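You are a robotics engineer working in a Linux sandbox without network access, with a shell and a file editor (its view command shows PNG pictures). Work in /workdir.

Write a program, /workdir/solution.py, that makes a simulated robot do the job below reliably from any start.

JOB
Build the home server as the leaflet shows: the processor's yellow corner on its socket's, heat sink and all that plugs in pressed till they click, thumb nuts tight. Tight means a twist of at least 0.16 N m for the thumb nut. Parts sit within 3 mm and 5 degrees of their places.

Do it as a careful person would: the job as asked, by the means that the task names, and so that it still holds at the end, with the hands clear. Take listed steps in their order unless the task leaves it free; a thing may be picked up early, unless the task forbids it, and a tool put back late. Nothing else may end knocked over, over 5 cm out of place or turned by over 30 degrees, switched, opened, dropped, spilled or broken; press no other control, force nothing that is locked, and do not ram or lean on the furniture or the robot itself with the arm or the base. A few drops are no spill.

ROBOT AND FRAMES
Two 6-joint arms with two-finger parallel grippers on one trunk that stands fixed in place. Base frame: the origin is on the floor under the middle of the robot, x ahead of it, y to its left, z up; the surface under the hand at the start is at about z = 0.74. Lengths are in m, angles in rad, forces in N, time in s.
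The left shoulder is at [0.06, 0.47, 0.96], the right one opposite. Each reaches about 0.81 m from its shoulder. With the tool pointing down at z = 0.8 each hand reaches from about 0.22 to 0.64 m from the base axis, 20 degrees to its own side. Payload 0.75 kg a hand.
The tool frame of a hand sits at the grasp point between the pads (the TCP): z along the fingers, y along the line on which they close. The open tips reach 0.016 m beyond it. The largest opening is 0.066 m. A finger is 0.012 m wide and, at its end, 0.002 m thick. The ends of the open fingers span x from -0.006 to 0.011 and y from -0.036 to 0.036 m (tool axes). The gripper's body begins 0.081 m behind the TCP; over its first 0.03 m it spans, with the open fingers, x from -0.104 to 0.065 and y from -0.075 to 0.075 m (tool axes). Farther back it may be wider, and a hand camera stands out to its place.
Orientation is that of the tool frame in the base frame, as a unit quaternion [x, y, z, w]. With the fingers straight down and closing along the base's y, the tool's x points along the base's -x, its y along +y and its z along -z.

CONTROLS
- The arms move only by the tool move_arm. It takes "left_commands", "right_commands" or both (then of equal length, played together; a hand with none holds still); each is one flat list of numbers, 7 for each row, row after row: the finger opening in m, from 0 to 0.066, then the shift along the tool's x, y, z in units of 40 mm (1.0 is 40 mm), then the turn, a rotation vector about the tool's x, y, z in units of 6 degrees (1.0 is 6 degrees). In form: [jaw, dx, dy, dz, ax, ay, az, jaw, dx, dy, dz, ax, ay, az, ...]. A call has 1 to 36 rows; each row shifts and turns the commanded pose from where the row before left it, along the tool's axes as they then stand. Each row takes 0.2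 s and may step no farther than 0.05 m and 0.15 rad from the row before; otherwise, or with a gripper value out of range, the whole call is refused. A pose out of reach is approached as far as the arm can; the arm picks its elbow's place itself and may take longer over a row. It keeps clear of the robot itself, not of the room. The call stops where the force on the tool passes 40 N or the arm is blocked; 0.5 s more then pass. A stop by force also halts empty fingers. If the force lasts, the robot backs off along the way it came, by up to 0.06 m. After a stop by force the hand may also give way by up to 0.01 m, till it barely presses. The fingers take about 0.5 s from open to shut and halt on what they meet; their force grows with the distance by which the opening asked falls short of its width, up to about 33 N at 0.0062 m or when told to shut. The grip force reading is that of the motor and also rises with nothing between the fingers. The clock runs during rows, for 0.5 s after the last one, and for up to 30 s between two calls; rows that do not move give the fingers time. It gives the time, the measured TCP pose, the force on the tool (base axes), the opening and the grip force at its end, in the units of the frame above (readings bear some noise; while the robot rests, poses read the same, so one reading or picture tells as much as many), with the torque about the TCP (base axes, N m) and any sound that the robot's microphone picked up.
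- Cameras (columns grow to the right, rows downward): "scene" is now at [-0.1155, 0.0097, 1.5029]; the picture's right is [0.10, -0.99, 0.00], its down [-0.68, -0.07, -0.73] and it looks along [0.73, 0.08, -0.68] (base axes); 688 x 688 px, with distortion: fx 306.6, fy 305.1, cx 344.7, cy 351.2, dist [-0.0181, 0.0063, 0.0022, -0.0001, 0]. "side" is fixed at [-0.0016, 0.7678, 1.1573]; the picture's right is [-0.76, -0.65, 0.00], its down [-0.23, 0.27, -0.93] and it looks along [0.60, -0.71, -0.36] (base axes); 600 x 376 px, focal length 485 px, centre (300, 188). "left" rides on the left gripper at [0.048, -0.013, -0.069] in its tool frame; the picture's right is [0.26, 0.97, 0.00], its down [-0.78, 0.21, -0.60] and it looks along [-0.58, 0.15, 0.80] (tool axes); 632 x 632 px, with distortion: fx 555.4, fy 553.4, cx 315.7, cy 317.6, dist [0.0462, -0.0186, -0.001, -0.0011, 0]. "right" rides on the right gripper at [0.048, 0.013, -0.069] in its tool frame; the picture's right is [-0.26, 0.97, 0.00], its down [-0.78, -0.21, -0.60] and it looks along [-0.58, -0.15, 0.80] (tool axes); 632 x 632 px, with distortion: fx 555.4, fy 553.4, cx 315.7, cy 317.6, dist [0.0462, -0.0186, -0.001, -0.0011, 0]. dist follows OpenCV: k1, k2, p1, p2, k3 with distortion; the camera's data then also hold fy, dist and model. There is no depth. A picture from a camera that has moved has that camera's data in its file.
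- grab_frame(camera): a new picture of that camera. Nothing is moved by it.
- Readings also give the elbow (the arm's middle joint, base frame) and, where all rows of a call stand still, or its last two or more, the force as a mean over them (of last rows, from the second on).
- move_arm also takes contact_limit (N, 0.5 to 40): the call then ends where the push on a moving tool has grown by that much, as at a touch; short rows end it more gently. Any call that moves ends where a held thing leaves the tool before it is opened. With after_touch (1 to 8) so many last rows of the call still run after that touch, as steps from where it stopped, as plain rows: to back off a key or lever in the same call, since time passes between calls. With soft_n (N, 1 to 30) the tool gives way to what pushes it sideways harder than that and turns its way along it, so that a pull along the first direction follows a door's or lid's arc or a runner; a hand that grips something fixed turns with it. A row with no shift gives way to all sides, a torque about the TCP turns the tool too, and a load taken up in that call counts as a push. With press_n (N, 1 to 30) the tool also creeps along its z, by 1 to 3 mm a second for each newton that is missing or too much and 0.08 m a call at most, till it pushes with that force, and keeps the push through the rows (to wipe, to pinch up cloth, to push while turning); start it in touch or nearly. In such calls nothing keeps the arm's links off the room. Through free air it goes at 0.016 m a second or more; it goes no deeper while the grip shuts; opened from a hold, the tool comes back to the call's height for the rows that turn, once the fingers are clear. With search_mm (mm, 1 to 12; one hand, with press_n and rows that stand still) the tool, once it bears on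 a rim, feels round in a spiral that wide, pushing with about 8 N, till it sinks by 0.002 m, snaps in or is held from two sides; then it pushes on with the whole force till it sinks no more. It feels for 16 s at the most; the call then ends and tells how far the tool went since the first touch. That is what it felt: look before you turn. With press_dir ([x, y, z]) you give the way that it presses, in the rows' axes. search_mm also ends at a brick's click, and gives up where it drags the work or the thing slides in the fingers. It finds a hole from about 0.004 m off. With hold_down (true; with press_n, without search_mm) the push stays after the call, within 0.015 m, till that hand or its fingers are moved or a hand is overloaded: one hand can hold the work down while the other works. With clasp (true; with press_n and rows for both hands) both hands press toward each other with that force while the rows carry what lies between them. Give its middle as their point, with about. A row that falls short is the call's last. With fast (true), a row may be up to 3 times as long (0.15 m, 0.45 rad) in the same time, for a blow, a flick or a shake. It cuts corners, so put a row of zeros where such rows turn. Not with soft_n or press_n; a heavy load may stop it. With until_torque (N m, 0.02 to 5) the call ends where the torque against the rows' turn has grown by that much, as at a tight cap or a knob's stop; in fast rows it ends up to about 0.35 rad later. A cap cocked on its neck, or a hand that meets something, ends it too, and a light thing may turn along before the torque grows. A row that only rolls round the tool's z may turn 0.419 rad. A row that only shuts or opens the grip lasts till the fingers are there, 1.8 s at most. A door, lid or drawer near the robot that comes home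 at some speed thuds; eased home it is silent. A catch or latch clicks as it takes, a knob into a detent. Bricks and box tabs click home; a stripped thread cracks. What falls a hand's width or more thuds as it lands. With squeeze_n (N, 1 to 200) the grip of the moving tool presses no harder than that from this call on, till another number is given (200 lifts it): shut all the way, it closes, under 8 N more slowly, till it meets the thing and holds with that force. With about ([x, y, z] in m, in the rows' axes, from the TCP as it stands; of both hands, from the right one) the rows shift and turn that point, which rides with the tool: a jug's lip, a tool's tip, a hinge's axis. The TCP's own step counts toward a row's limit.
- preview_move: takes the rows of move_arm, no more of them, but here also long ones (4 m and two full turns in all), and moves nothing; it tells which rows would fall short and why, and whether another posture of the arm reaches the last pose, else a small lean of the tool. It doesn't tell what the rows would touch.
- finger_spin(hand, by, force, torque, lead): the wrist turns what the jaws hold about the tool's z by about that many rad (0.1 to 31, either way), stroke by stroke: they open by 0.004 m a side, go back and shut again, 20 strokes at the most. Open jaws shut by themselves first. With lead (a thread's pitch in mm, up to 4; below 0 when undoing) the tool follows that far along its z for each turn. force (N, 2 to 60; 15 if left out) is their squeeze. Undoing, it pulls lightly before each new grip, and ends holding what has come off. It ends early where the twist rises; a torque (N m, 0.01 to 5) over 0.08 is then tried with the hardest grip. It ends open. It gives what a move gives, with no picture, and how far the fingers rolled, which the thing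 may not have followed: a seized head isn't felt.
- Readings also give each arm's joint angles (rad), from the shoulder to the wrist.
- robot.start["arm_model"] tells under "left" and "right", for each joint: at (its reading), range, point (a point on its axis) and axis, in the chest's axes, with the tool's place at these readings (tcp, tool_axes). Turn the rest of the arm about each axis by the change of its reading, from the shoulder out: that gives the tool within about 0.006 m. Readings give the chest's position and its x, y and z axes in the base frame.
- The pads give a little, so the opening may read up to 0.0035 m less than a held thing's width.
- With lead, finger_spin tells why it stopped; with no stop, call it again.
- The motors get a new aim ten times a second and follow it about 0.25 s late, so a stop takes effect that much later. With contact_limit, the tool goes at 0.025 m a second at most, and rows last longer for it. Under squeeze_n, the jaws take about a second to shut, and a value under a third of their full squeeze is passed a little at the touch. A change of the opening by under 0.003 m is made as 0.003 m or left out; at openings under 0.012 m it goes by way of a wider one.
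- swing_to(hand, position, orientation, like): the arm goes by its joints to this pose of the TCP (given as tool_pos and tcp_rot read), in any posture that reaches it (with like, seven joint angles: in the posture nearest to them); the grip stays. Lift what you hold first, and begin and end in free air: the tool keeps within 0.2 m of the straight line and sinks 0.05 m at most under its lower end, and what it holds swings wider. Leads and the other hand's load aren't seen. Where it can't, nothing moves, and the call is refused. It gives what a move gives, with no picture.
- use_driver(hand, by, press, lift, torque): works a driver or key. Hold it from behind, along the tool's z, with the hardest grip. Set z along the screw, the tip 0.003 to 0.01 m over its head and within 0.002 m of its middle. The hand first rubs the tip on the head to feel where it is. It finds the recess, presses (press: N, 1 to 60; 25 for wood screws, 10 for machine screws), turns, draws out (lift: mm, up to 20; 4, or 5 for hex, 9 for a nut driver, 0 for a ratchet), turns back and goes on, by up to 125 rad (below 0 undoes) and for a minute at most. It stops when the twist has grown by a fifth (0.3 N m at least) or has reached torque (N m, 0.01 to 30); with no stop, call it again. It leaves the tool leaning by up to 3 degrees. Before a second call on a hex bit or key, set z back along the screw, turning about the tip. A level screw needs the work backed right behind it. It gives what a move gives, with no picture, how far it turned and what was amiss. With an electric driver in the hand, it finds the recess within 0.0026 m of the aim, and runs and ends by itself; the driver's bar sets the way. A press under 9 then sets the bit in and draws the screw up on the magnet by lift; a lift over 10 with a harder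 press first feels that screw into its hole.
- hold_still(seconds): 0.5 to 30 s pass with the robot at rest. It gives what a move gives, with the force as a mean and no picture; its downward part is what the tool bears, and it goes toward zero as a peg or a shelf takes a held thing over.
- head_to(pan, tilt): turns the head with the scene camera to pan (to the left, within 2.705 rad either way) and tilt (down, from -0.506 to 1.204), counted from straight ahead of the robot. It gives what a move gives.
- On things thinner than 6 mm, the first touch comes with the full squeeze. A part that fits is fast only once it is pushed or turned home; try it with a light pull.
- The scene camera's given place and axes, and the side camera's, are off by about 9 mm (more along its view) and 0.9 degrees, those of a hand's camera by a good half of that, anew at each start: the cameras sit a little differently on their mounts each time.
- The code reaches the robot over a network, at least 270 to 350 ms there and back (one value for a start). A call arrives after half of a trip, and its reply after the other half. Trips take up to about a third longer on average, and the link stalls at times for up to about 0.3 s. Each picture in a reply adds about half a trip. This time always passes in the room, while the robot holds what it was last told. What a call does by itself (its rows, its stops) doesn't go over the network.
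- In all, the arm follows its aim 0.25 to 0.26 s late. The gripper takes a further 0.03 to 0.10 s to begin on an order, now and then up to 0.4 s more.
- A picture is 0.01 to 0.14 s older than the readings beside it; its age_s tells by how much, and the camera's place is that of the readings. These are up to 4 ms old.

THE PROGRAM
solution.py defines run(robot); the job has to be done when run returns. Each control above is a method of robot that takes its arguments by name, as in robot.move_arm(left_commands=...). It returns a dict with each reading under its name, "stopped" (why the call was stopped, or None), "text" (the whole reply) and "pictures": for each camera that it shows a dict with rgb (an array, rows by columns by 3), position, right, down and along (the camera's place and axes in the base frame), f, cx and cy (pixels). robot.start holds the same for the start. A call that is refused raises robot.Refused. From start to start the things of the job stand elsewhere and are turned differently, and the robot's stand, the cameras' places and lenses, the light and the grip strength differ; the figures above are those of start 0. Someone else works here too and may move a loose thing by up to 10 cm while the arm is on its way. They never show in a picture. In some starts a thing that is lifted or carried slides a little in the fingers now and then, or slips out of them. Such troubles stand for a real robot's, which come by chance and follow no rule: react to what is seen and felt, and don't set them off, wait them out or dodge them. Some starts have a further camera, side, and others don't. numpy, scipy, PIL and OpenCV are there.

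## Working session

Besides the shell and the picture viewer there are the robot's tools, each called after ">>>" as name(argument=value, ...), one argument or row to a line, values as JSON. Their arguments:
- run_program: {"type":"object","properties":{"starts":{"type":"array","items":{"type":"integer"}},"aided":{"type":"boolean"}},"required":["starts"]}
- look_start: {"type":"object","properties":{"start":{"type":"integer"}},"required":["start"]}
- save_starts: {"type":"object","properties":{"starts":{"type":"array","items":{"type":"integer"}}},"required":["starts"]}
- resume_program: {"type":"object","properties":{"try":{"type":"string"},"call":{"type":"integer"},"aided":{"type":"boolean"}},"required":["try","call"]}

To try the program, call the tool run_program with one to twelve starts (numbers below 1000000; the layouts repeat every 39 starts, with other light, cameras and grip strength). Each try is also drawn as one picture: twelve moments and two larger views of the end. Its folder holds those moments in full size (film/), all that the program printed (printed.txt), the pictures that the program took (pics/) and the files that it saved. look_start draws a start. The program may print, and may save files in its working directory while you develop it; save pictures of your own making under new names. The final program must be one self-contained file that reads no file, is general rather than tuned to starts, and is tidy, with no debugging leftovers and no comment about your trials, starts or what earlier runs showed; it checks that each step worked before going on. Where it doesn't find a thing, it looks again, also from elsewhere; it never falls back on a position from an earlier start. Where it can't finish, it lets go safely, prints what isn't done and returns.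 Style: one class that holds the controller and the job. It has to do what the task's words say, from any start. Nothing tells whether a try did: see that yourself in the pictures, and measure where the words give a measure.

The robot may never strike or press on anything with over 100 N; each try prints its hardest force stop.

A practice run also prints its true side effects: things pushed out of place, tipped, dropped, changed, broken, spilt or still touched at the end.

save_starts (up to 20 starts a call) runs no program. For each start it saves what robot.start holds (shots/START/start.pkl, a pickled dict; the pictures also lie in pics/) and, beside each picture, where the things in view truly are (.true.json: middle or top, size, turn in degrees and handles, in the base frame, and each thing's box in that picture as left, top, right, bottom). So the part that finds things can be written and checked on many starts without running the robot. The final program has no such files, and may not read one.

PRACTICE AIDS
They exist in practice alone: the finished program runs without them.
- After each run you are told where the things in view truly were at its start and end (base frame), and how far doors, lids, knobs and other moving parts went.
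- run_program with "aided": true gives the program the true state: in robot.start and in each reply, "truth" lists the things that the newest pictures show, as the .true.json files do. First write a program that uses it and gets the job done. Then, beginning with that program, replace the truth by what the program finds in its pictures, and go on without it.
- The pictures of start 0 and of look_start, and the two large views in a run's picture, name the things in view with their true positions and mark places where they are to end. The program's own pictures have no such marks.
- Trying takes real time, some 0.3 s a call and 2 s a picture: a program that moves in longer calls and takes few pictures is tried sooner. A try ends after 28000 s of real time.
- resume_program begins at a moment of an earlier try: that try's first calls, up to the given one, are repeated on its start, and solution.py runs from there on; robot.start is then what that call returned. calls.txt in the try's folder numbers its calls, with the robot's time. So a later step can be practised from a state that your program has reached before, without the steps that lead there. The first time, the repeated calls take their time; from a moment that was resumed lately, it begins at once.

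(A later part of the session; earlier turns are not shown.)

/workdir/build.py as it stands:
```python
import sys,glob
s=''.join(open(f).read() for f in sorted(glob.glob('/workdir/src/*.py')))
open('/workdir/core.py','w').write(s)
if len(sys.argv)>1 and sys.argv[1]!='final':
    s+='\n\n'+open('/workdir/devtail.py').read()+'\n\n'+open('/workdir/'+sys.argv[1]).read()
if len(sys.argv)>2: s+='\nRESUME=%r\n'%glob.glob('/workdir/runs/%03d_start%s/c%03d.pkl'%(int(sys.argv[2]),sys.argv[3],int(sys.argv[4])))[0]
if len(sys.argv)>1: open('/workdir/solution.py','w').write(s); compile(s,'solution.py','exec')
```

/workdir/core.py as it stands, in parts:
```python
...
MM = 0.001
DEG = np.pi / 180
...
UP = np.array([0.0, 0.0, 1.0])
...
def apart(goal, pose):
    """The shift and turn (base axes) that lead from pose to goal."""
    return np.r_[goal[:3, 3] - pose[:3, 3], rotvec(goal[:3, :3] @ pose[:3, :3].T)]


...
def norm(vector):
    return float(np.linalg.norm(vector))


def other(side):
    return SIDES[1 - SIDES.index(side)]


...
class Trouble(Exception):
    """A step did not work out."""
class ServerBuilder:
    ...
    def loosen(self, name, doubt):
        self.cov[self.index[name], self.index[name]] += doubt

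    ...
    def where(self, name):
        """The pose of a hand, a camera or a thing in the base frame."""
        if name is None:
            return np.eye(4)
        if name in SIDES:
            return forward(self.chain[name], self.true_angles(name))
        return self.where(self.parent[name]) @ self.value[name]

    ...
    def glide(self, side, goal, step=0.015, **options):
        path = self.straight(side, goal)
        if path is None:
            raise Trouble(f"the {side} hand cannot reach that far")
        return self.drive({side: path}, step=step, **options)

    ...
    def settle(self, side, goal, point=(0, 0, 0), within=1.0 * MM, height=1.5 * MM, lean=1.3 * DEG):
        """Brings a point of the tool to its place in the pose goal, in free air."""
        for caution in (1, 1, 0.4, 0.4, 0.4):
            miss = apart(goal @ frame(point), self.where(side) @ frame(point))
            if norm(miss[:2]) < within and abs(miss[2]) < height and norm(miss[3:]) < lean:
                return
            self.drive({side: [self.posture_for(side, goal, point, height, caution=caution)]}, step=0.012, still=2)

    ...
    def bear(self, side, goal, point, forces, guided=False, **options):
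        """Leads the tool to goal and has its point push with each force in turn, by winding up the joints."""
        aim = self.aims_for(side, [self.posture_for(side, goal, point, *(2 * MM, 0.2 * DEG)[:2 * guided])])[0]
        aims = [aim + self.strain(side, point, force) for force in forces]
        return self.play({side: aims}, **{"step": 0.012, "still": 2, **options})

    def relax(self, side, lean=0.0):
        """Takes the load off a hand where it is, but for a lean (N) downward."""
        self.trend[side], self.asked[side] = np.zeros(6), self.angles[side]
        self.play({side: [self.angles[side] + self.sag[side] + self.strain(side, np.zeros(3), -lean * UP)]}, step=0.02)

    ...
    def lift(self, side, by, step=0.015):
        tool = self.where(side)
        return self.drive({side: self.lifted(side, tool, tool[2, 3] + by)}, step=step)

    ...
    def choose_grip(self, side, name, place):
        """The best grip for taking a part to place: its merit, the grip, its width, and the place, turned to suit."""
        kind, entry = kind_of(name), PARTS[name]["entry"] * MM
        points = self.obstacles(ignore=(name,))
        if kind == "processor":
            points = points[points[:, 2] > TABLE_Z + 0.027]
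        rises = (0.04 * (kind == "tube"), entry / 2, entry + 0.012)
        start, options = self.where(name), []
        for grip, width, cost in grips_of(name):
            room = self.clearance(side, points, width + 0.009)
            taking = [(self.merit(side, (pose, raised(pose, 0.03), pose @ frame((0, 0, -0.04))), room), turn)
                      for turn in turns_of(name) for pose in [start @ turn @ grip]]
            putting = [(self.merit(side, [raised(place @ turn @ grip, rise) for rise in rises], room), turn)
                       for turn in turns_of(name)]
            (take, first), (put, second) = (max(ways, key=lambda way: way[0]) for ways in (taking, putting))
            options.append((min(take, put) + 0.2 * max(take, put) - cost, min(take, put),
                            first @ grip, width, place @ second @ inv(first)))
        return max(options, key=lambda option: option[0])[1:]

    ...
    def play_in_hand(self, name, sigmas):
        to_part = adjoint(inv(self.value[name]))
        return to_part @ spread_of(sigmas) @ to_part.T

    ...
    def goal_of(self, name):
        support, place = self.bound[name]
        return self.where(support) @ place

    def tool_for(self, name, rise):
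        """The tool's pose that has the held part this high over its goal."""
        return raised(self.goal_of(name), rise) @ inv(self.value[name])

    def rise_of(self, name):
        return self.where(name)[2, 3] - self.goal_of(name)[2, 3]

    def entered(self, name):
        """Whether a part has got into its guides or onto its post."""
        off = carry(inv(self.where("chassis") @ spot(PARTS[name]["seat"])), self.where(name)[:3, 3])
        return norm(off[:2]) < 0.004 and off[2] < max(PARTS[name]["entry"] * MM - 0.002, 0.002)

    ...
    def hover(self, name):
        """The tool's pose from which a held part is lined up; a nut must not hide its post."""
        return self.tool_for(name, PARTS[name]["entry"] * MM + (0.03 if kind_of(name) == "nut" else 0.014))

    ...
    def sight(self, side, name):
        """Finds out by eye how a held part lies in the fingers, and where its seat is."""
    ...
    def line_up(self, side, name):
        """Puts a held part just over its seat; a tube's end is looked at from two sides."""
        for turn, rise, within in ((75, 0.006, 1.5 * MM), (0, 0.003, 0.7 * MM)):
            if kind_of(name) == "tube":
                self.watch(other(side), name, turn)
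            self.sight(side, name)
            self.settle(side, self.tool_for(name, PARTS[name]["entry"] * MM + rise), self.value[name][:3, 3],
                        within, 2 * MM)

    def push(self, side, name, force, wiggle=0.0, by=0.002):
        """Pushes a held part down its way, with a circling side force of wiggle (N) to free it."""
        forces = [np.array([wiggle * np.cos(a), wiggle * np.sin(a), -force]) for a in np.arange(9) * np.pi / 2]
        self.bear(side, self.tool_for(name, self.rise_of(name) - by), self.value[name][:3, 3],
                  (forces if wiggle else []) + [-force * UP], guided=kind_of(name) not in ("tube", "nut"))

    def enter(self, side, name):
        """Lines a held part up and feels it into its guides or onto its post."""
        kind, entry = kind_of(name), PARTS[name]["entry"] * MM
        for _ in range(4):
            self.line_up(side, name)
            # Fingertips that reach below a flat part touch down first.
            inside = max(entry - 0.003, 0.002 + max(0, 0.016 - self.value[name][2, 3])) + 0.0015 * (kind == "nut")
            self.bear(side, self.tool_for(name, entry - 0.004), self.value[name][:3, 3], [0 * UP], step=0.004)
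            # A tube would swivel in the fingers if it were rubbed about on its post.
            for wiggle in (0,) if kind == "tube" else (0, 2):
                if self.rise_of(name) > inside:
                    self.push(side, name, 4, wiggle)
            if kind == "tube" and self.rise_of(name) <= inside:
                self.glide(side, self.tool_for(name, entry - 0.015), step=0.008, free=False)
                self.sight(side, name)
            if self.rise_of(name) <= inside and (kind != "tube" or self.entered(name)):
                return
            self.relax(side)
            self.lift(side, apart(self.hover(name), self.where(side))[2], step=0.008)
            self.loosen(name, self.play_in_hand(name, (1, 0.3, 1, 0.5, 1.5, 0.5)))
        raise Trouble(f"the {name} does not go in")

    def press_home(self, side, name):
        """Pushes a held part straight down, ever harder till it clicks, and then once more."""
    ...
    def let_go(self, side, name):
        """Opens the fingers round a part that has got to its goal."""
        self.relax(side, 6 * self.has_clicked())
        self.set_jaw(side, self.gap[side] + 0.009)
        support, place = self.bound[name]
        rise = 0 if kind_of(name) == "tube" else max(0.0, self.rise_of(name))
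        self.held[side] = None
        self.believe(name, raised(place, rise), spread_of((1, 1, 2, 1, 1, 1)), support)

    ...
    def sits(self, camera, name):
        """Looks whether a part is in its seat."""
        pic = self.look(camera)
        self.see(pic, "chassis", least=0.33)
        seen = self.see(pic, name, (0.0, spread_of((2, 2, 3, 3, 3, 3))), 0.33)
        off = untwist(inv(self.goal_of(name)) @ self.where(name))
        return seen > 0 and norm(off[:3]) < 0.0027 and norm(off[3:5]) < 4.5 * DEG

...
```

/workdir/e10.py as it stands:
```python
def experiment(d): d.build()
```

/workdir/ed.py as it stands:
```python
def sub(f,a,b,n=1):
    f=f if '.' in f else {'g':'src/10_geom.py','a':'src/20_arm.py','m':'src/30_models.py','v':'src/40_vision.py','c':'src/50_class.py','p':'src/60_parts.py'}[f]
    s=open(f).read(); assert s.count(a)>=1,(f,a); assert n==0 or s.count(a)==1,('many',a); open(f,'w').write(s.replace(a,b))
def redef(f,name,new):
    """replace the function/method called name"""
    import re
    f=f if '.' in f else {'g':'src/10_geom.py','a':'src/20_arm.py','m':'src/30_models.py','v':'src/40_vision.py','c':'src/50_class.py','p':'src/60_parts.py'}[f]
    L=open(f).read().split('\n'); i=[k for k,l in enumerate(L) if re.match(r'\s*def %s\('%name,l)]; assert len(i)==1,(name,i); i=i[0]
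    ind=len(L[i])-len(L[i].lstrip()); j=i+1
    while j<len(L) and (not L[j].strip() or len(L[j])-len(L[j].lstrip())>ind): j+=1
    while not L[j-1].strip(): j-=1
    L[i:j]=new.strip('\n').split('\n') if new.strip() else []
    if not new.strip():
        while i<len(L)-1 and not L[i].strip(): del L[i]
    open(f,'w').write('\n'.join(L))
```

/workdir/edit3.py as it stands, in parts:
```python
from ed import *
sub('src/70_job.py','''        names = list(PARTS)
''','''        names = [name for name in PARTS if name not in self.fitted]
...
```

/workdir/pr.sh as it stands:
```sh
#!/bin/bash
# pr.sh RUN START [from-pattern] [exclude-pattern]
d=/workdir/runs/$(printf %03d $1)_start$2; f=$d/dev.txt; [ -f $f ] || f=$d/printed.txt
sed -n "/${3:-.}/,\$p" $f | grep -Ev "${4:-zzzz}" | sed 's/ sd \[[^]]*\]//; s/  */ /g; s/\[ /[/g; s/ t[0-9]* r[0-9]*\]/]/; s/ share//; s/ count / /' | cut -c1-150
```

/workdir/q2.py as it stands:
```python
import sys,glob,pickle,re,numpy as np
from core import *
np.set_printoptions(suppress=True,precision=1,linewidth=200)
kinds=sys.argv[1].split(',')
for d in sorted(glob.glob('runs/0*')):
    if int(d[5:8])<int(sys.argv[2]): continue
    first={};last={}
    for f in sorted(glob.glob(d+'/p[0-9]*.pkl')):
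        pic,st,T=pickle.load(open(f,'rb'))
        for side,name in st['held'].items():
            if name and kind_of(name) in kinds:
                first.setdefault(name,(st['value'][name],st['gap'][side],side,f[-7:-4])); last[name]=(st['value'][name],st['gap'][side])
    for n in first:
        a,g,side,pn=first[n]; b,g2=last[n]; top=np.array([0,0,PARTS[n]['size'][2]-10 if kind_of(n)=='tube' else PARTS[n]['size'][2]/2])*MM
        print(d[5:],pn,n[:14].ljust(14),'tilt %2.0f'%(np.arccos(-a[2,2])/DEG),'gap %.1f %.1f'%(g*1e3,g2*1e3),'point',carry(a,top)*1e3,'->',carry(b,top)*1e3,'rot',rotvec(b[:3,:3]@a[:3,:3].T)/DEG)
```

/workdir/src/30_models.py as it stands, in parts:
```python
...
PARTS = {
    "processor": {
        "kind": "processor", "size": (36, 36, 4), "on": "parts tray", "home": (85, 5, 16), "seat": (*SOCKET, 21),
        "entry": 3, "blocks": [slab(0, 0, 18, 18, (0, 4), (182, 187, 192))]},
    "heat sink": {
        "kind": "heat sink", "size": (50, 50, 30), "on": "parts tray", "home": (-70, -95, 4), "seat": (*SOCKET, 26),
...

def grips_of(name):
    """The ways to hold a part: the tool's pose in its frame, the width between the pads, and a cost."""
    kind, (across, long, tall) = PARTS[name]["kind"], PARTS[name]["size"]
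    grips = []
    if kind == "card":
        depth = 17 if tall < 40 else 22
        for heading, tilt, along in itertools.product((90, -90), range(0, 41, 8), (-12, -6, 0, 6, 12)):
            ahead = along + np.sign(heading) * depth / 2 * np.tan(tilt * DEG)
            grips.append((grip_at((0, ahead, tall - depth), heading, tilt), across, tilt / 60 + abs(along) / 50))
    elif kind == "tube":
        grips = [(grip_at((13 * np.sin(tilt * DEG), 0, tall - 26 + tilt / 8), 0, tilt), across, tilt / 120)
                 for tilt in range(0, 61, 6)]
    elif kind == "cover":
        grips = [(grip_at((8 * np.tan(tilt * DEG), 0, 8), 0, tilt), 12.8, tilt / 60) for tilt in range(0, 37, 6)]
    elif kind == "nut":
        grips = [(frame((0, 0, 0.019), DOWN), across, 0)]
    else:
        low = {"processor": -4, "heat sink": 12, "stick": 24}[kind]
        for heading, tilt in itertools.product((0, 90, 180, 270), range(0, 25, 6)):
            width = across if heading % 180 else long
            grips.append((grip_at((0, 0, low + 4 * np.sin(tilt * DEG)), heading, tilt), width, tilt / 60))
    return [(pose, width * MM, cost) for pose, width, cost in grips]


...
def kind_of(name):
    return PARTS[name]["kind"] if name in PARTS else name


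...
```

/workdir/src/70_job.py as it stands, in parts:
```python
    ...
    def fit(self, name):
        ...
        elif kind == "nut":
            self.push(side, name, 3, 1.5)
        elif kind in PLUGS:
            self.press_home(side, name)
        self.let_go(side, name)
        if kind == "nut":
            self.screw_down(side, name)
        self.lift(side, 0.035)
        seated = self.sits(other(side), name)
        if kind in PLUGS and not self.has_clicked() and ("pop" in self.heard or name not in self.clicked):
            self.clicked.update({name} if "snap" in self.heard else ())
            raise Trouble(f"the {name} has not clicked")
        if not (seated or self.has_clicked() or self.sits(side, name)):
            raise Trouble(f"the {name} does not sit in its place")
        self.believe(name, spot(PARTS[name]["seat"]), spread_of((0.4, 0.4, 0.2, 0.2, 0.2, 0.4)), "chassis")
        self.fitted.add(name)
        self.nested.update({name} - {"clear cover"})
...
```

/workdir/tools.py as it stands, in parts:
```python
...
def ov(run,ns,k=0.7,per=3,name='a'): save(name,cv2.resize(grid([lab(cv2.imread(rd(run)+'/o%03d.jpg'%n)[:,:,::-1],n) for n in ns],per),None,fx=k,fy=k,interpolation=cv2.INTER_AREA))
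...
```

>>> resume_program(
  try="032_start6",
  call=123,
)

```text
start 6: the program ran to its end; ended at 450 s after 83 calls; force stops 0; side effects: none; picture: runs/036_start6/film.png
truly, at the start (base frame, m): server chassis middle [0.455, -0.075, 0.81], turned -165.0 degrees; processor middle [0.502, 0.129, 0.758], turned -85.0 degrees; spacer tube middle [0.603, -0.255, 0.803], turned -90.0 degrees; spacer tube middle [0.603, -0.315, 0.803], turned -90.0 degrees; spacer tube middle [0.603, -0.375, 0.803], turned -90.0 degrees; spacer tube middle [0.603, -0.435, 0.803], turned -90.0 degrees; clear cover middle [0.455, -0.345, 0.771], turned -90.0 degrees; heat sink middle [0.39, 0.276, 0.759], turned -85.0 degrees; memory module middle [0.488, 0.309, 0.762], turned -85.0 degrees; memory module middle [0.491, 0.269, 0.762], turned -85.0 degrees; boot stick middle [0.597, 0.137, 0.765], turned -85.0 degrees; network card middle [0.494, 0.229, 0.775], turned -85.0 degrees; controller card middle [0.497, 0.189, 0.777], turned -85.0 degrees; red drive middle [0.589, 0.237, 0.797], turned -85.0 degrees; yellow drive middle [0.582, 0.316, 0.797], turned -85.0 degrees; blue drive middle [0.592, 0.197, 0.797], turned -85.0 degrees
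truly, at the end (base frame, m): server chassis middle [0.395, 0.03, 0.81], turned -91.0 degrees; processor middle [0.356, 0.081, 0.765], turned -88.0 degrees; spacer tube middle [0.603, -0.255, 0.803], turned -90.0 degrees; spacer tube middle [0.603, -0.315, 0.803], turned -90.0 degrees; spacer tube middle [0.603, -0.375, 0.803], turned -90.0 degrees; spacer tube middle [0.603, -0.435, 0.803], turned -90.0 degrees; clear cover middle [0.455, -0.345, 0.771], turned -90.0 degrees; heat sink middle [0.356, 0.083, 0.783], turned -91.0 degrees; memory module middle [0.489, 0.396, 0.762], turned -84.0 degrees; memory module middle [0.493, 0.357, 0.762], turned -84.0 degrees; boot stick middle [0.601, 0.226, 0.765], turned -84.0 degrees; network card middle [0.497, 0.317, 0.775], turned -84.0 degrees; controller card middle [0.501, 0.277, 0.777], turned -84.0 degrees; red drive middle [0.591, 0.326, 0.797], turned -84.0 degrees; yellow drive middle [0.583, 0.406, 0.797], turned -84.0 degrees; blue drive middle [0.595, 0.286, 0.797], turned -84.0 degrees
T the heat sink has not clicked
[206 t449 r93] end {'move_arm': 62, 'grab_frame': 12, 'hold_still': 0} cpu 18
```

```bash
cd /workdir; ./pr.sh 36 6 "GRIP left processor" | cut -c1-130; python3 q2.py processor 36;  python3 -c "
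from tools import *
ov((36,6),[26,27,28,29,30,31],0.7,3)"
```

```text
[149] GRIP left processor merit -1.18 [3.0 0.0 12.0] tilt 0
[151] pic 24 left parts tray 0.57 63 move [-0.2 1.5 -0.7 -0.0 0.2 -0.8]
[151] pic 24 left processor 0.61 68 move [0.1 0.1 -0.1 -0.0 0.1 0.3]
[153] settle 2 [2.9 -7.0 -20.5 -0.4 -1.0 -0.6] -> [-1.5 0.2 -1.0 0.3 0.2 0.1]
[156] settle 2 [0.4 -1.0 -1.2 0.1 0.0 0.4] -> [-0.6 0.8 -0.6 0.1 -0.5 0.2]
[160] pic 25 right chassis 0.74 530 move [-1.0 -1.7 -0.6 -0.1 0.0 -0.2]
[162] pic 26 left chassis 0.74 213 move [-0.0 0.9 1.1 0.3 -0.2 -0.1]
[162] pic 26 left processor 0.86 66 move [0.2 0.3 1.3 -0.9 -0.0 -0.6]
[162] pic 26 left processor 0.93 72 move [0.2 0.5 1.2 0.2 -0.0 -0.1]
[163] settle 1 [2.3 0.7 -9.3 0.3 -1.0 0.4] -> [0.5 -1.2 1.2 -0.5 -0.6 -0.0]
[164] pic 27 left chassis 0.72 176 move [0.4 0.2 0.2 0.1 -0.0 -0.1]
[164] pic 27 left processor 0.86 68 move [0.0 0.0 -0.0 0.1 0.1 -0.0]
[164] pic 27 left processor 0.89 70 move [-0.0 0.0 -0.0 0.1 0.2 -0.1]
[169] settle 5 [1.3 -1.6 -1.8 -0.6 -0.7 -0.0] -> [-0.2 0.4 -0.1 0.1 0.0 -0.0]
[170] bear [0. 0. 0.] F [6.8 -8.5 -0.2] [2.1 1.5 5.0 0.9 -1.3 0.0] gap 34.8
[174] pic 28 right chassis 0.72 498 move [0.1 -0.0 -0.2 -0.0 0.0 -0.0]
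[174] pic 28 right processor 0.98 106 move [0.5 0.3 -3.9 0.3 -2.7 1.4]
[174] SITS processor True [0.5 0.3 1.4 0.3 -2.7 1.4]
[174] MARK install heat sink
[174] GRIP left heat sink merit 0.95 [3.0 0.0 28.0] tilt 0
[176] pic 29 left parts tray 0.75 348 move [-1.3 -0.6 -0.2 -0.2 -0.1 0.7]
[176] pic 29 left heat sink 0.80 181 move [0.2 0.2 -0.4 -0.1 0.0 -0.2]
[178] settle 2 [-4.3 1.5 -35.5 0.2 1.0 0.9] -> [0.2 -0.5 2.7 0.1 0.6 -0.2]
[179] settle 0 [-1.4 0.4 -1.6 0.1 0.5 -0.3] -> [-1.4 0.4 -1.6 0.1 0.5 -0.3]
[183] pic 30 right chassis 0.73 525 move [-0.0 -0.3 -0.1 -0.0 0.0 0.0]
[185] pic 31 left chassis 0.77 236 move [0.5 0.3 0.2 0.0 0.0 -0.1]
[185] pic 31 left heat sink 0.67 207 move [0.1 0.3 -0.4 -0.4 -0.3 -0.2]
[185] pic 31 left heat sink 0.65 203 move [0.1 0.3 -0.4 -0.3 -0.3 -0.2]
[186] settle 1 [-1.6 2.6 -9.5 0.8 -0.1 0.0] -> [0.5 -0.3 1.0 -0.3 -0.9 0.0]
[187] pic 32 left chassis 0.76 273 move [0.2 -0.1 0.1 -0.0 0.0 -0.1]
[187] pic 32 left heat sink 0.68 209 move [-0.1 -0.0 0.0 -0.1 0.1 -0.0]
[187] pic 32 left heat sink 0.69 214 move [-0.1 -0.1 0.1 -0.2 0.1 0.0]
[192] settle 5 [1.0 -0.3 -1.9 -0.3 -1.0 0.0] -> [0.6 -1.2 0.9 -0.3 0.3 -0.0]
[193] bear [0. 0. 0.] F [1.5 -0.1 1.1] [0.0 0.1 7.5 0.4 0.1 0.1] gap 49.6
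[194] bear [-0. -0. -10.] F [4.8 -4.3 4.5] [-0.3 0.1 2.6 0.5 0.1 0.1] gap 49.6
[195] bear [-0. -0. -18.] F [4.4 -4.3 20.1] [-0.4 0.2 0.9 0.6 -0.1 0.2] gap 49.6
[196] bear [-0. -0. -25.] F [2.4 -1.6 26.6] [-0.9 0.5 -0.5 0.6 -0.3 0.2] gap 49.6
[197] bear [3. 0. -25.] F [-2.1 4.5 26.9] [-0.7 0.6 -1.7 0.5 -0.7 -0.1] gap 49.6
[198] bear [-0. -0. -31.] F [-4.9 7.8 29.5] [-0.9 0.4 -1.9 0.4 -0.6 -0.0] gap 49.6
[202] pic 33 right chassis 0.72 453 move [-0.3 -0.3 0.1 0.0 0.0 0.1]
[202] pic 33 right heat sink 0.70 147 move [-0.2 -0.1 1.7 -0.0 0.3 0.0]
[202] SITS heat sink True [-0.2 -0.1 1.6 -0.0 0.3 0.0]
T the heat sink has not clicked
[206] end {'move_arm': 62, 'grab_frame': 12, 'hold_still': 0} cpu 18
036_start6 025 processor      tilt  0 gap 34.8 34.8 point [ 4.3  0.  10.7] -> [ 4.2  0.1 10. ] rot [ 0.9 -0.   0.3]
```

View /workdir/v/a.png

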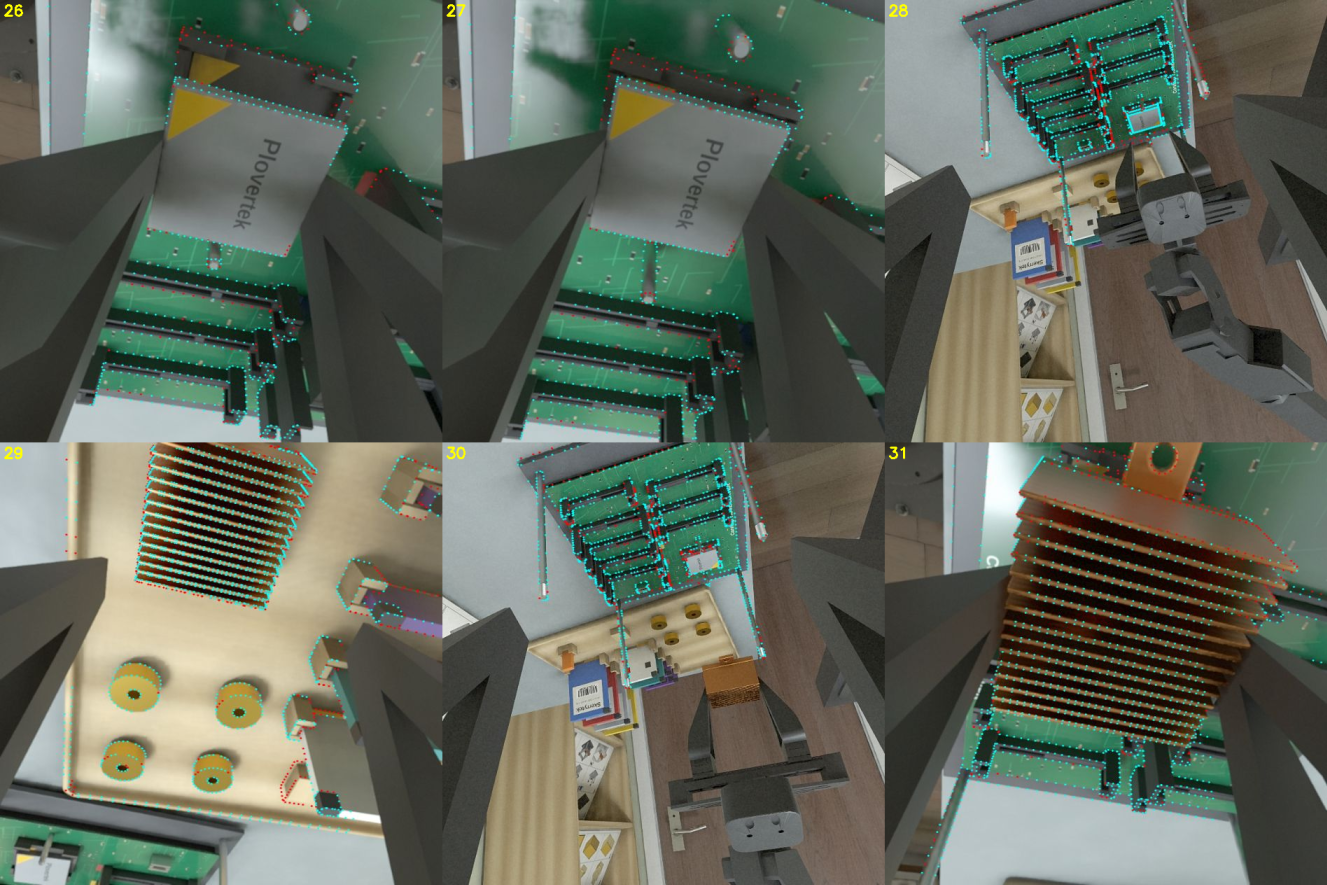

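```bash
cd /workdir && grep -h "SITS" runs/0{2,3}*/dev.txt | sed 's/^\[[^]]*\]//' | sort | awk '{print}' | cut -c1-90 | head -90
```

```text
 SITS blue drive True [ 0.2 -0.6  0.0 -0.5 -0.4  0.1]
 SITS blue drive True [-0.0 -0.4  0.7 -0.3  0.3  0.4]
 SITS blue drive True [-0.8 -0.5  1.6 -0.2  0.4  0.1]
 SITS boot stick True [-0.0 -0.4  0.2  0.4 -0.1 -0.4]
 SITS boot stick True [-0.1 -0.3 -0.1  0.5 -0.3 -0.2]
 SITS boot stick True [-0.2 -0.2 -0.5  1.2  0.6 -0.2]
 SITS clear cover True [-1.7  0.4  1.0  0.4  0.3 -0.2]
 SITS controller card True [ 0.3 -0.1  0.5 -0.1 -0.2  0.2]
 SITS controller card True [ 0.6 -0.4  1.1 -0.2  0.2 -0.2]
 SITS controller card True [ 0.6 -0.4  1.3  0.0 -0.5  0.8]
 SITS far left spacer tube True [ 0.2  0.1  0.1 -0.1 -0.3  0.0]
 SITS far left spacer tube True [-0.2 -0.5  0.8 -0.3 -0.4 -0.4]
 SITS far left spacer tube True [-0.8  0.7  2.0 -0.1 -0.3 -0.7]
 SITS far left thumb nut True [-0.1 -0.0 -0.9 -0.3 -0.1  0.6]
 SITS far right spacer tube True [ 0.0  0.3 -1.0  0.0  0.0  0.3]
 SITS far right thumb nut True [ 0.1  0.0 -0.6 -0.2  0.1  0.4]
 SITS far right thumb nut True [-0.1 -0.1 -0.3  0.0  0.3  0.6]
 SITS first memory module True [ 0.0  0.0  1.0  0.3 -0.4  0.4]
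 SITS first memory module True [ 0.1  0.3  1.2  0.2 -0.3  0.4]
 SITS first memory module True [ 0.3  0.1  0.7 -0.1  0.5  0.1]
 SITS grey drive True [ 0.1 -0.2  0.8 -0.2  0.1  0.4]
 SITS grey drive True [ 0.5 -0.3  1.0 -0.2  0.0  0.3]
 SITS grey drive True [ 0.5 -0.7  1.2 -0.5  0.1  0.3]
 SITS heat sink True [ 0.3  0.1 -0.2 -0.1  1.1  0.5]
 SITS heat sink True [ 0.3 -0.1 -0.2 -0.4  1.8 -0.1]
 SITS heat sink True [ 0.4 -0.0  0.1  0.1  1.8 -0.1]
 SITS heat sink True [-0.2 -0.1  1.6 -0.0  0.3  0.0]
 SITS near left spacer tube False [0.0 0.0 0.0 0.0 0.0 0.0]
 SITS near left spacer tube False [0.0 0.0 0.0 0.0 0.0 0.0]
 SITS near left spacer tube True [-0.8  0.5  1.1  0.1  2.2 -0.2]
 SITS near left thumb nut True [ 0.0 -0.1  0.3  0.1  0.0  0.0]
 SITS near left thumb nut True [-0.0  0.1 -0.1 -0.1 -0.1 -0.0]
 SITS near right spacer tube True [ 0.4  0.0 -0.5  0.0 -0.1 -0.3]
 SITS near right thumb nut False [ 2.2  1.5 -2.4 -0.8  2.2 -1.3]
 SITS near right thumb nut True [-0.0 -0.4 -0.7 -0.2  0.9 -2.1]
 SITS near right thumb nut True [-0.1  0.3 -0.5 -0.0 -0.0  0.0]
 SITS network card True [ 0.7 -0.2  1.4 -0.3  0.4 -0.5]
 SITS network card True [ 0.7 -0.3  0.9 -0.4 -1.2 -0.1]
 SITS network card True [-0.2 -0.0  0.2 -0.7  0.8  0.3]
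 SITS processor True [ 0.3 -0.2  0.9  0.1  0.4 -0.0]
 SITS processor True [ 0.5  0.3  1.4  0.3 -2.7  1.4]
 SITS processor True [ 0.5 -0.2  1.2  0.0  0.2 -0.1]
 SITS processor True [-0.0  0.0  1.0 -0.0  0.3 -0.1]
 SITS red drive True [ 0.7  0.4  0.1  0.3 -0.4 -0.9]
 SITS red drive True [-0.2  0.5 -0.8  0.0 -0.9 -0.7]
 SITS red drive True [-0.7  0.4 -0.4  0.1 -0.3 -0.8]
 SITS second memory module True [ 0.0 -0.1  0.5  0.2  0.5  0.2]
 SITS second memory module True [ 0.8  0.2  1.6 -0.2 -0.0  0.1]
 SITS second memory module True [ 0.8 -0.1  1.7 -0.1 -0.3 -0.0]
 SITS yellow drive True [-0.1 -1.0  1.1 -0.4  0.8 -0.1]
 SITS yellow drive True [-0.9 -0.8  0.5 -0.4  0.7 -0.2]
 SITS yellow drive True [-1.1 -0.6 -0.5 -0.6 -0.0  0.5]
```

```bash
cd /workdir && python3 - <<'E'
from ed import *
sub('m','low = {"processor": -4,','low = {"processor": 0.5 - 3.5 * at_home,')
sub('m','def grips_of(name):','def grips_of(name, at_home):')
sub('m','''    """The ways to hold a part: the tool's pose in its frame, the width between the pads, and a cost."""''',
'''    """The ways to hold a part: the tool's pose in its frame, the width between the pads, and a cost.

    At home the processor lies on a pedestal, which lets the fingertips reach past its underside."""''')
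sub('p','in grips_of(name):','in grips_of(name, name in self.nested):')
redef('p','enter','''    def enter(self, side, name):
        """Lines a held part up and feels it into its guides or onto its post."""
        kind, entry = kind_of(name), PARTS[name]["entry"] * MM
        for _ in range(4):
            self.line_up(side, name)
            inside = max(entry - 0.003, 0.002, self.overhang(name) + 0.002) + 0.0015 * (kind == "nut")
            self.bear(side, self.tool_for(name, max(entry - 0.004, self.overhang(name))), self.value[name][:3, 3],
                      [0 * UP], step=0.004)
            # A tube would swivel in the fingers if it were rubbed about on its post.
            for wiggle in (0,) if kind == "tube" else (0, 2):
                if self.rise_of(name) > inside:
                    self.push(side, name, 4, wiggle)
            if kind == "tube" and self.rise_of(name) <= inside:
                self.glide(side, self.tool_for(name, entry - 0.015), step=0.008, free=False)
                self.sight(side, name)
            aside = norm(apart(self.goal_of(name), self.where(name))[:2])
            if self.rise_of(name) <= inside and aside < (0.0012 if self.overhang(name) > 0.002 else 0.004):
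                return
            self.relax(side)
            self.lift(side, apart(self.hover(name), self.where(side))[2], step=0.008)
            self.loosen(name, self.play_in_hand(name, (1, 0.3, 1, 0.5, 1.5, 0.5)))
        raise Trouble(f"the {name} does not go in")
''')
sub('p','''    def entered(self, name):''','''    def overhang(self, name):
        """How far the fingertips reach below a held part."""
        return 0.017 - self.value[name][2, 3]

    def entered(self, name):''')
sub('p','''max(PARTS[name]["entry"] * MM - 0.002, 0.002)''','''PARTS[name]["entry"] * MM - 0.002''')
sub('p','''            self.settle(side, self.tool_for(name, PARTS[name]["entry"] * MM + rise), self.value[name][:3, 3],
                        within, 2 * MM)''','''            rise += max(PARTS[name]["entry"] * MM, self.overhang(name))
            self.settle(side, self.tool_for(name, rise), self.value[name][:3, 3], within, 2 * MM)''')
sub('p','''rise = 0 if kind_of(name) == "tube" else''','''rise = 0 if kind_of(name) in ("tube", "processor") else''')
sub('p','''        return seen > 0 and norm(off[:3]) < 0.0027 and norm(off[3:5]) < 4.5 * DEG''',
'''        if name == "processor":
            return seen > 0 and np.abs(off[:3]).max() < 0.0017 and norm(off[3:5]) < 1.5 * DEG
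        return seen > 0 and norm(off[:3]) < 0.0027 and norm(off[3:5]) < 4.5 * DEG''')
sub('src/70_job.py','''seated = self.sits(other(side), name)''','''seated = self.sits(side if kind == "processor" else other(side), name)''')
E
python3 build.py e10.py; grep -n "grips_of" *.py src/*.py | grep -v "^core\|^solution"
```

```text
src/30_models.py:187:def grips_of(name, at_home):
src/60_parts.py:22:        for grip, width, cost in grips_of(name, name in self.nested):
```

>>> run_program(
  starts=[102,106],
)

```text
start 102: the program ran to its end; ended at 2288 s after 1035 calls; force stops 0; side effects: none; picture: runs/037_start102/film.png
truly, at the start (base frame, m): server chassis middle [0.472, 0.078, 0.81], turned -95.0 degrees; processor middle [0.491, 0.272, 0.758], turned -87.0 degrees; spacer tube middle [0.601, -0.12, 0.803], turned -94.0 degrees; spacer tube middle [0.596, -0.18, 0.803], turned -94.0 degrees; spacer tube middle [0.591, -0.24, 0.803], turned -94.0 degrees; spacer tube middle [0.587, -0.299, 0.803], turned -94.0 degrees; clear cover middle [0.419, -0.236, 0.771], turned -174.0 degrees; heat sink middle [0.382, 0.421, 0.759], turned -87.0 degrees; memory module middle [0.48, 0.451, 0.762], turned -87.0 degrees; memory module middle [0.483, 0.412, 0.762], turned -87.0 degrees; boot stick middle [0.586, 0.277, 0.765], turned -87.0 degrees; network card middle [0.485, 0.372, 0.775], turned -87.0 degrees; controller card middle [0.487, 0.332, 0.777], turned -87.0 degrees; red drive middle [0.58, 0.377, 0.797], turned -87.0 degrees; yellow drive middle [0.575, 0.457, 0.797], turned -87.0 degrees; blue drive middle [0.582, 0.337, 0.797], turned -87.0 degrees
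truly, at the end (base frame, m): server chassis middle [0.393, 0.081, 0.81], turned -91.0 degrees; processor middle [0.353, 0.133, 0.763], turned -91.0 degrees; spacer tube middle [0.477, 0.182, 0.807], turned -41.0 degrees; spacer tube middle [0.475, -0.021, 0.807], turned -72.0 degrees; spacer tube middle [0.313, 0.185, 0.807], turned 88.0 degrees; spacer tube middle [0.31, -0.02, 0.807], turned -18.0 degrees; clear cover middle [0.393, 0.082, 0.879], turned -91.0 degrees; heat sink middle [0.354, 0.134, 0.781], turned -91.0 degrees; memory module middle [0.353, 0.074, 0.774], turned -91.0 degrees; memory module middle [0.353, 0.047, 0.774], turned -91.0 degrees; boot stick middle [0.435, 0.157, 0.777], turned -90.0 degrees; network card middle [0.352, 0.018, 0.787], turned -90.0 degrees; controller card middle [0.433, 0.009, 0.789], turned -91.0 degrees; red drive middle [0.435, 0.126, 0.81], turned -91.0 degrees; yellow drive middle [0.434, 0.098, 0.81], turned -91.0 degrees; blue drive middle [0.434, 0.07, 0.81], turned -91.0 degrees
[35 t109 r79] HUNT 12 clear cover True [-26.6 -38.2   0.3  -0.3  -0.1 100.8]
Trouble: the far left thumb nut is not on its post
[923 t2019 r1414] REGROUP far left thumb nut
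The server is built.
[1035 t2288 r1649] end {'move_arm': 1263, 'grab_frame': 161} cpu 230

start 106: the program ran to its end; ended at 134 s after 42 calls; force stops 0; side effects: none; picture: runs/037_start106/film.png
truly, at the start (base frame, m): server chassis middle [0.545, 0.078, 0.81], turned -89.0 degrees; processor middle [0.523, 0.279, 0.758], turned -93.0 degrees; spacer tube middle [0.653, -0.105, 0.803], turned -90.0 degrees; spacer tube middle [0.653, -0.165, 0.803], turned -90.0 degrees; spacer tube middle [0.653, -0.225, 0.803], turned -90.0 degrees; spacer tube middle [0.653, -0.285, 0.803], turned -90.0 degrees; clear cover middle [0.505, -0.314, 0.769], turned -94.0 degrees; heat sink middle [0.432, 0.439, 0.759], turned -93.0 degrees; memory module middle [0.533, 0.459, 0.762], turned -93.0 degrees; memory module middle [0.531, 0.419, 0.762], turned -93.0 degrees; boot stick middle [0.618, 0.274, 0.765], turned -93.0 degrees; network card middle [0.529, 0.379, 0.775], turned -93.0 degrees; controller card middle [0.527, 0.339, 0.777], turned -93.0 degrees; red drive middle [0.624, 0.373, 0.797], turned -93.0 degrees; yellow drive middle [0.628, 0.453, 0.797], turned -93.0 degrees; blue drive middle [0.621, 0.334, 0.797], turned -93.0 degrees
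truly, at the end (base frame, m): server chassis middle [0.545, 0.078, 0.81], turned -89.0 degrees; processor middle [0.523, 0.279, 0.758], turned -93.0 degrees; spacer tube middle [0.653, -0.105, 0.803], turned -90.0 degrees; spacer tube middle [0.653, -0.165, 0.803], turned -90.0 degrees; spacer tube middle [0.653, -0.225, 0.803], turned -90.0 degrees; spacer tube middle [0.653, -0.285, 0.803], turned -90.0 degrees; clear cover middle [0.505, -0.314, 0.769], turned -94.0 degrees; heat sink middle [0.432, 0.439, 0.759], turned -93.0 degrees; memory module middle [0.533, 0.459, 0.762], turned -93.0 degrees; memory module middle [0.531, 0.419, 0.762], turned -93.0 degrees; boot stick middle [0.618, 0.274, 0.765], turned -93.0 degrees; network card middle [0.529, 0.379, 0.775], turned -93.0 degrees; controller card middle [0.527, 0.339, 0.777], turned -93.0 degrees; red drive middle [0.624, 0.373, 0.797], turned -93.0 degrees; yellow drive middle [0.628, 0.453, 0.797], turned -93.0 degrees; blue drive middle [0.621, 0.334, 0.797], turned -93.0 degrees
Stopped: the clear cover is not to be found. Not done: processor, heat sink, first memory module, second memory module, controller card, network card, boot stick, grey drive, blue drive, yellow drive, red drive, far left spacer tube, near left spacer tube, far right spacer tube, near right spacer tube, clear cover, far right thumb nut, near right thumb nut, near left thumb nut, far left thumb nut.
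[42 t134 r91] end {'move_arm': 32, 'grab_frame': 13} cpu 45
```

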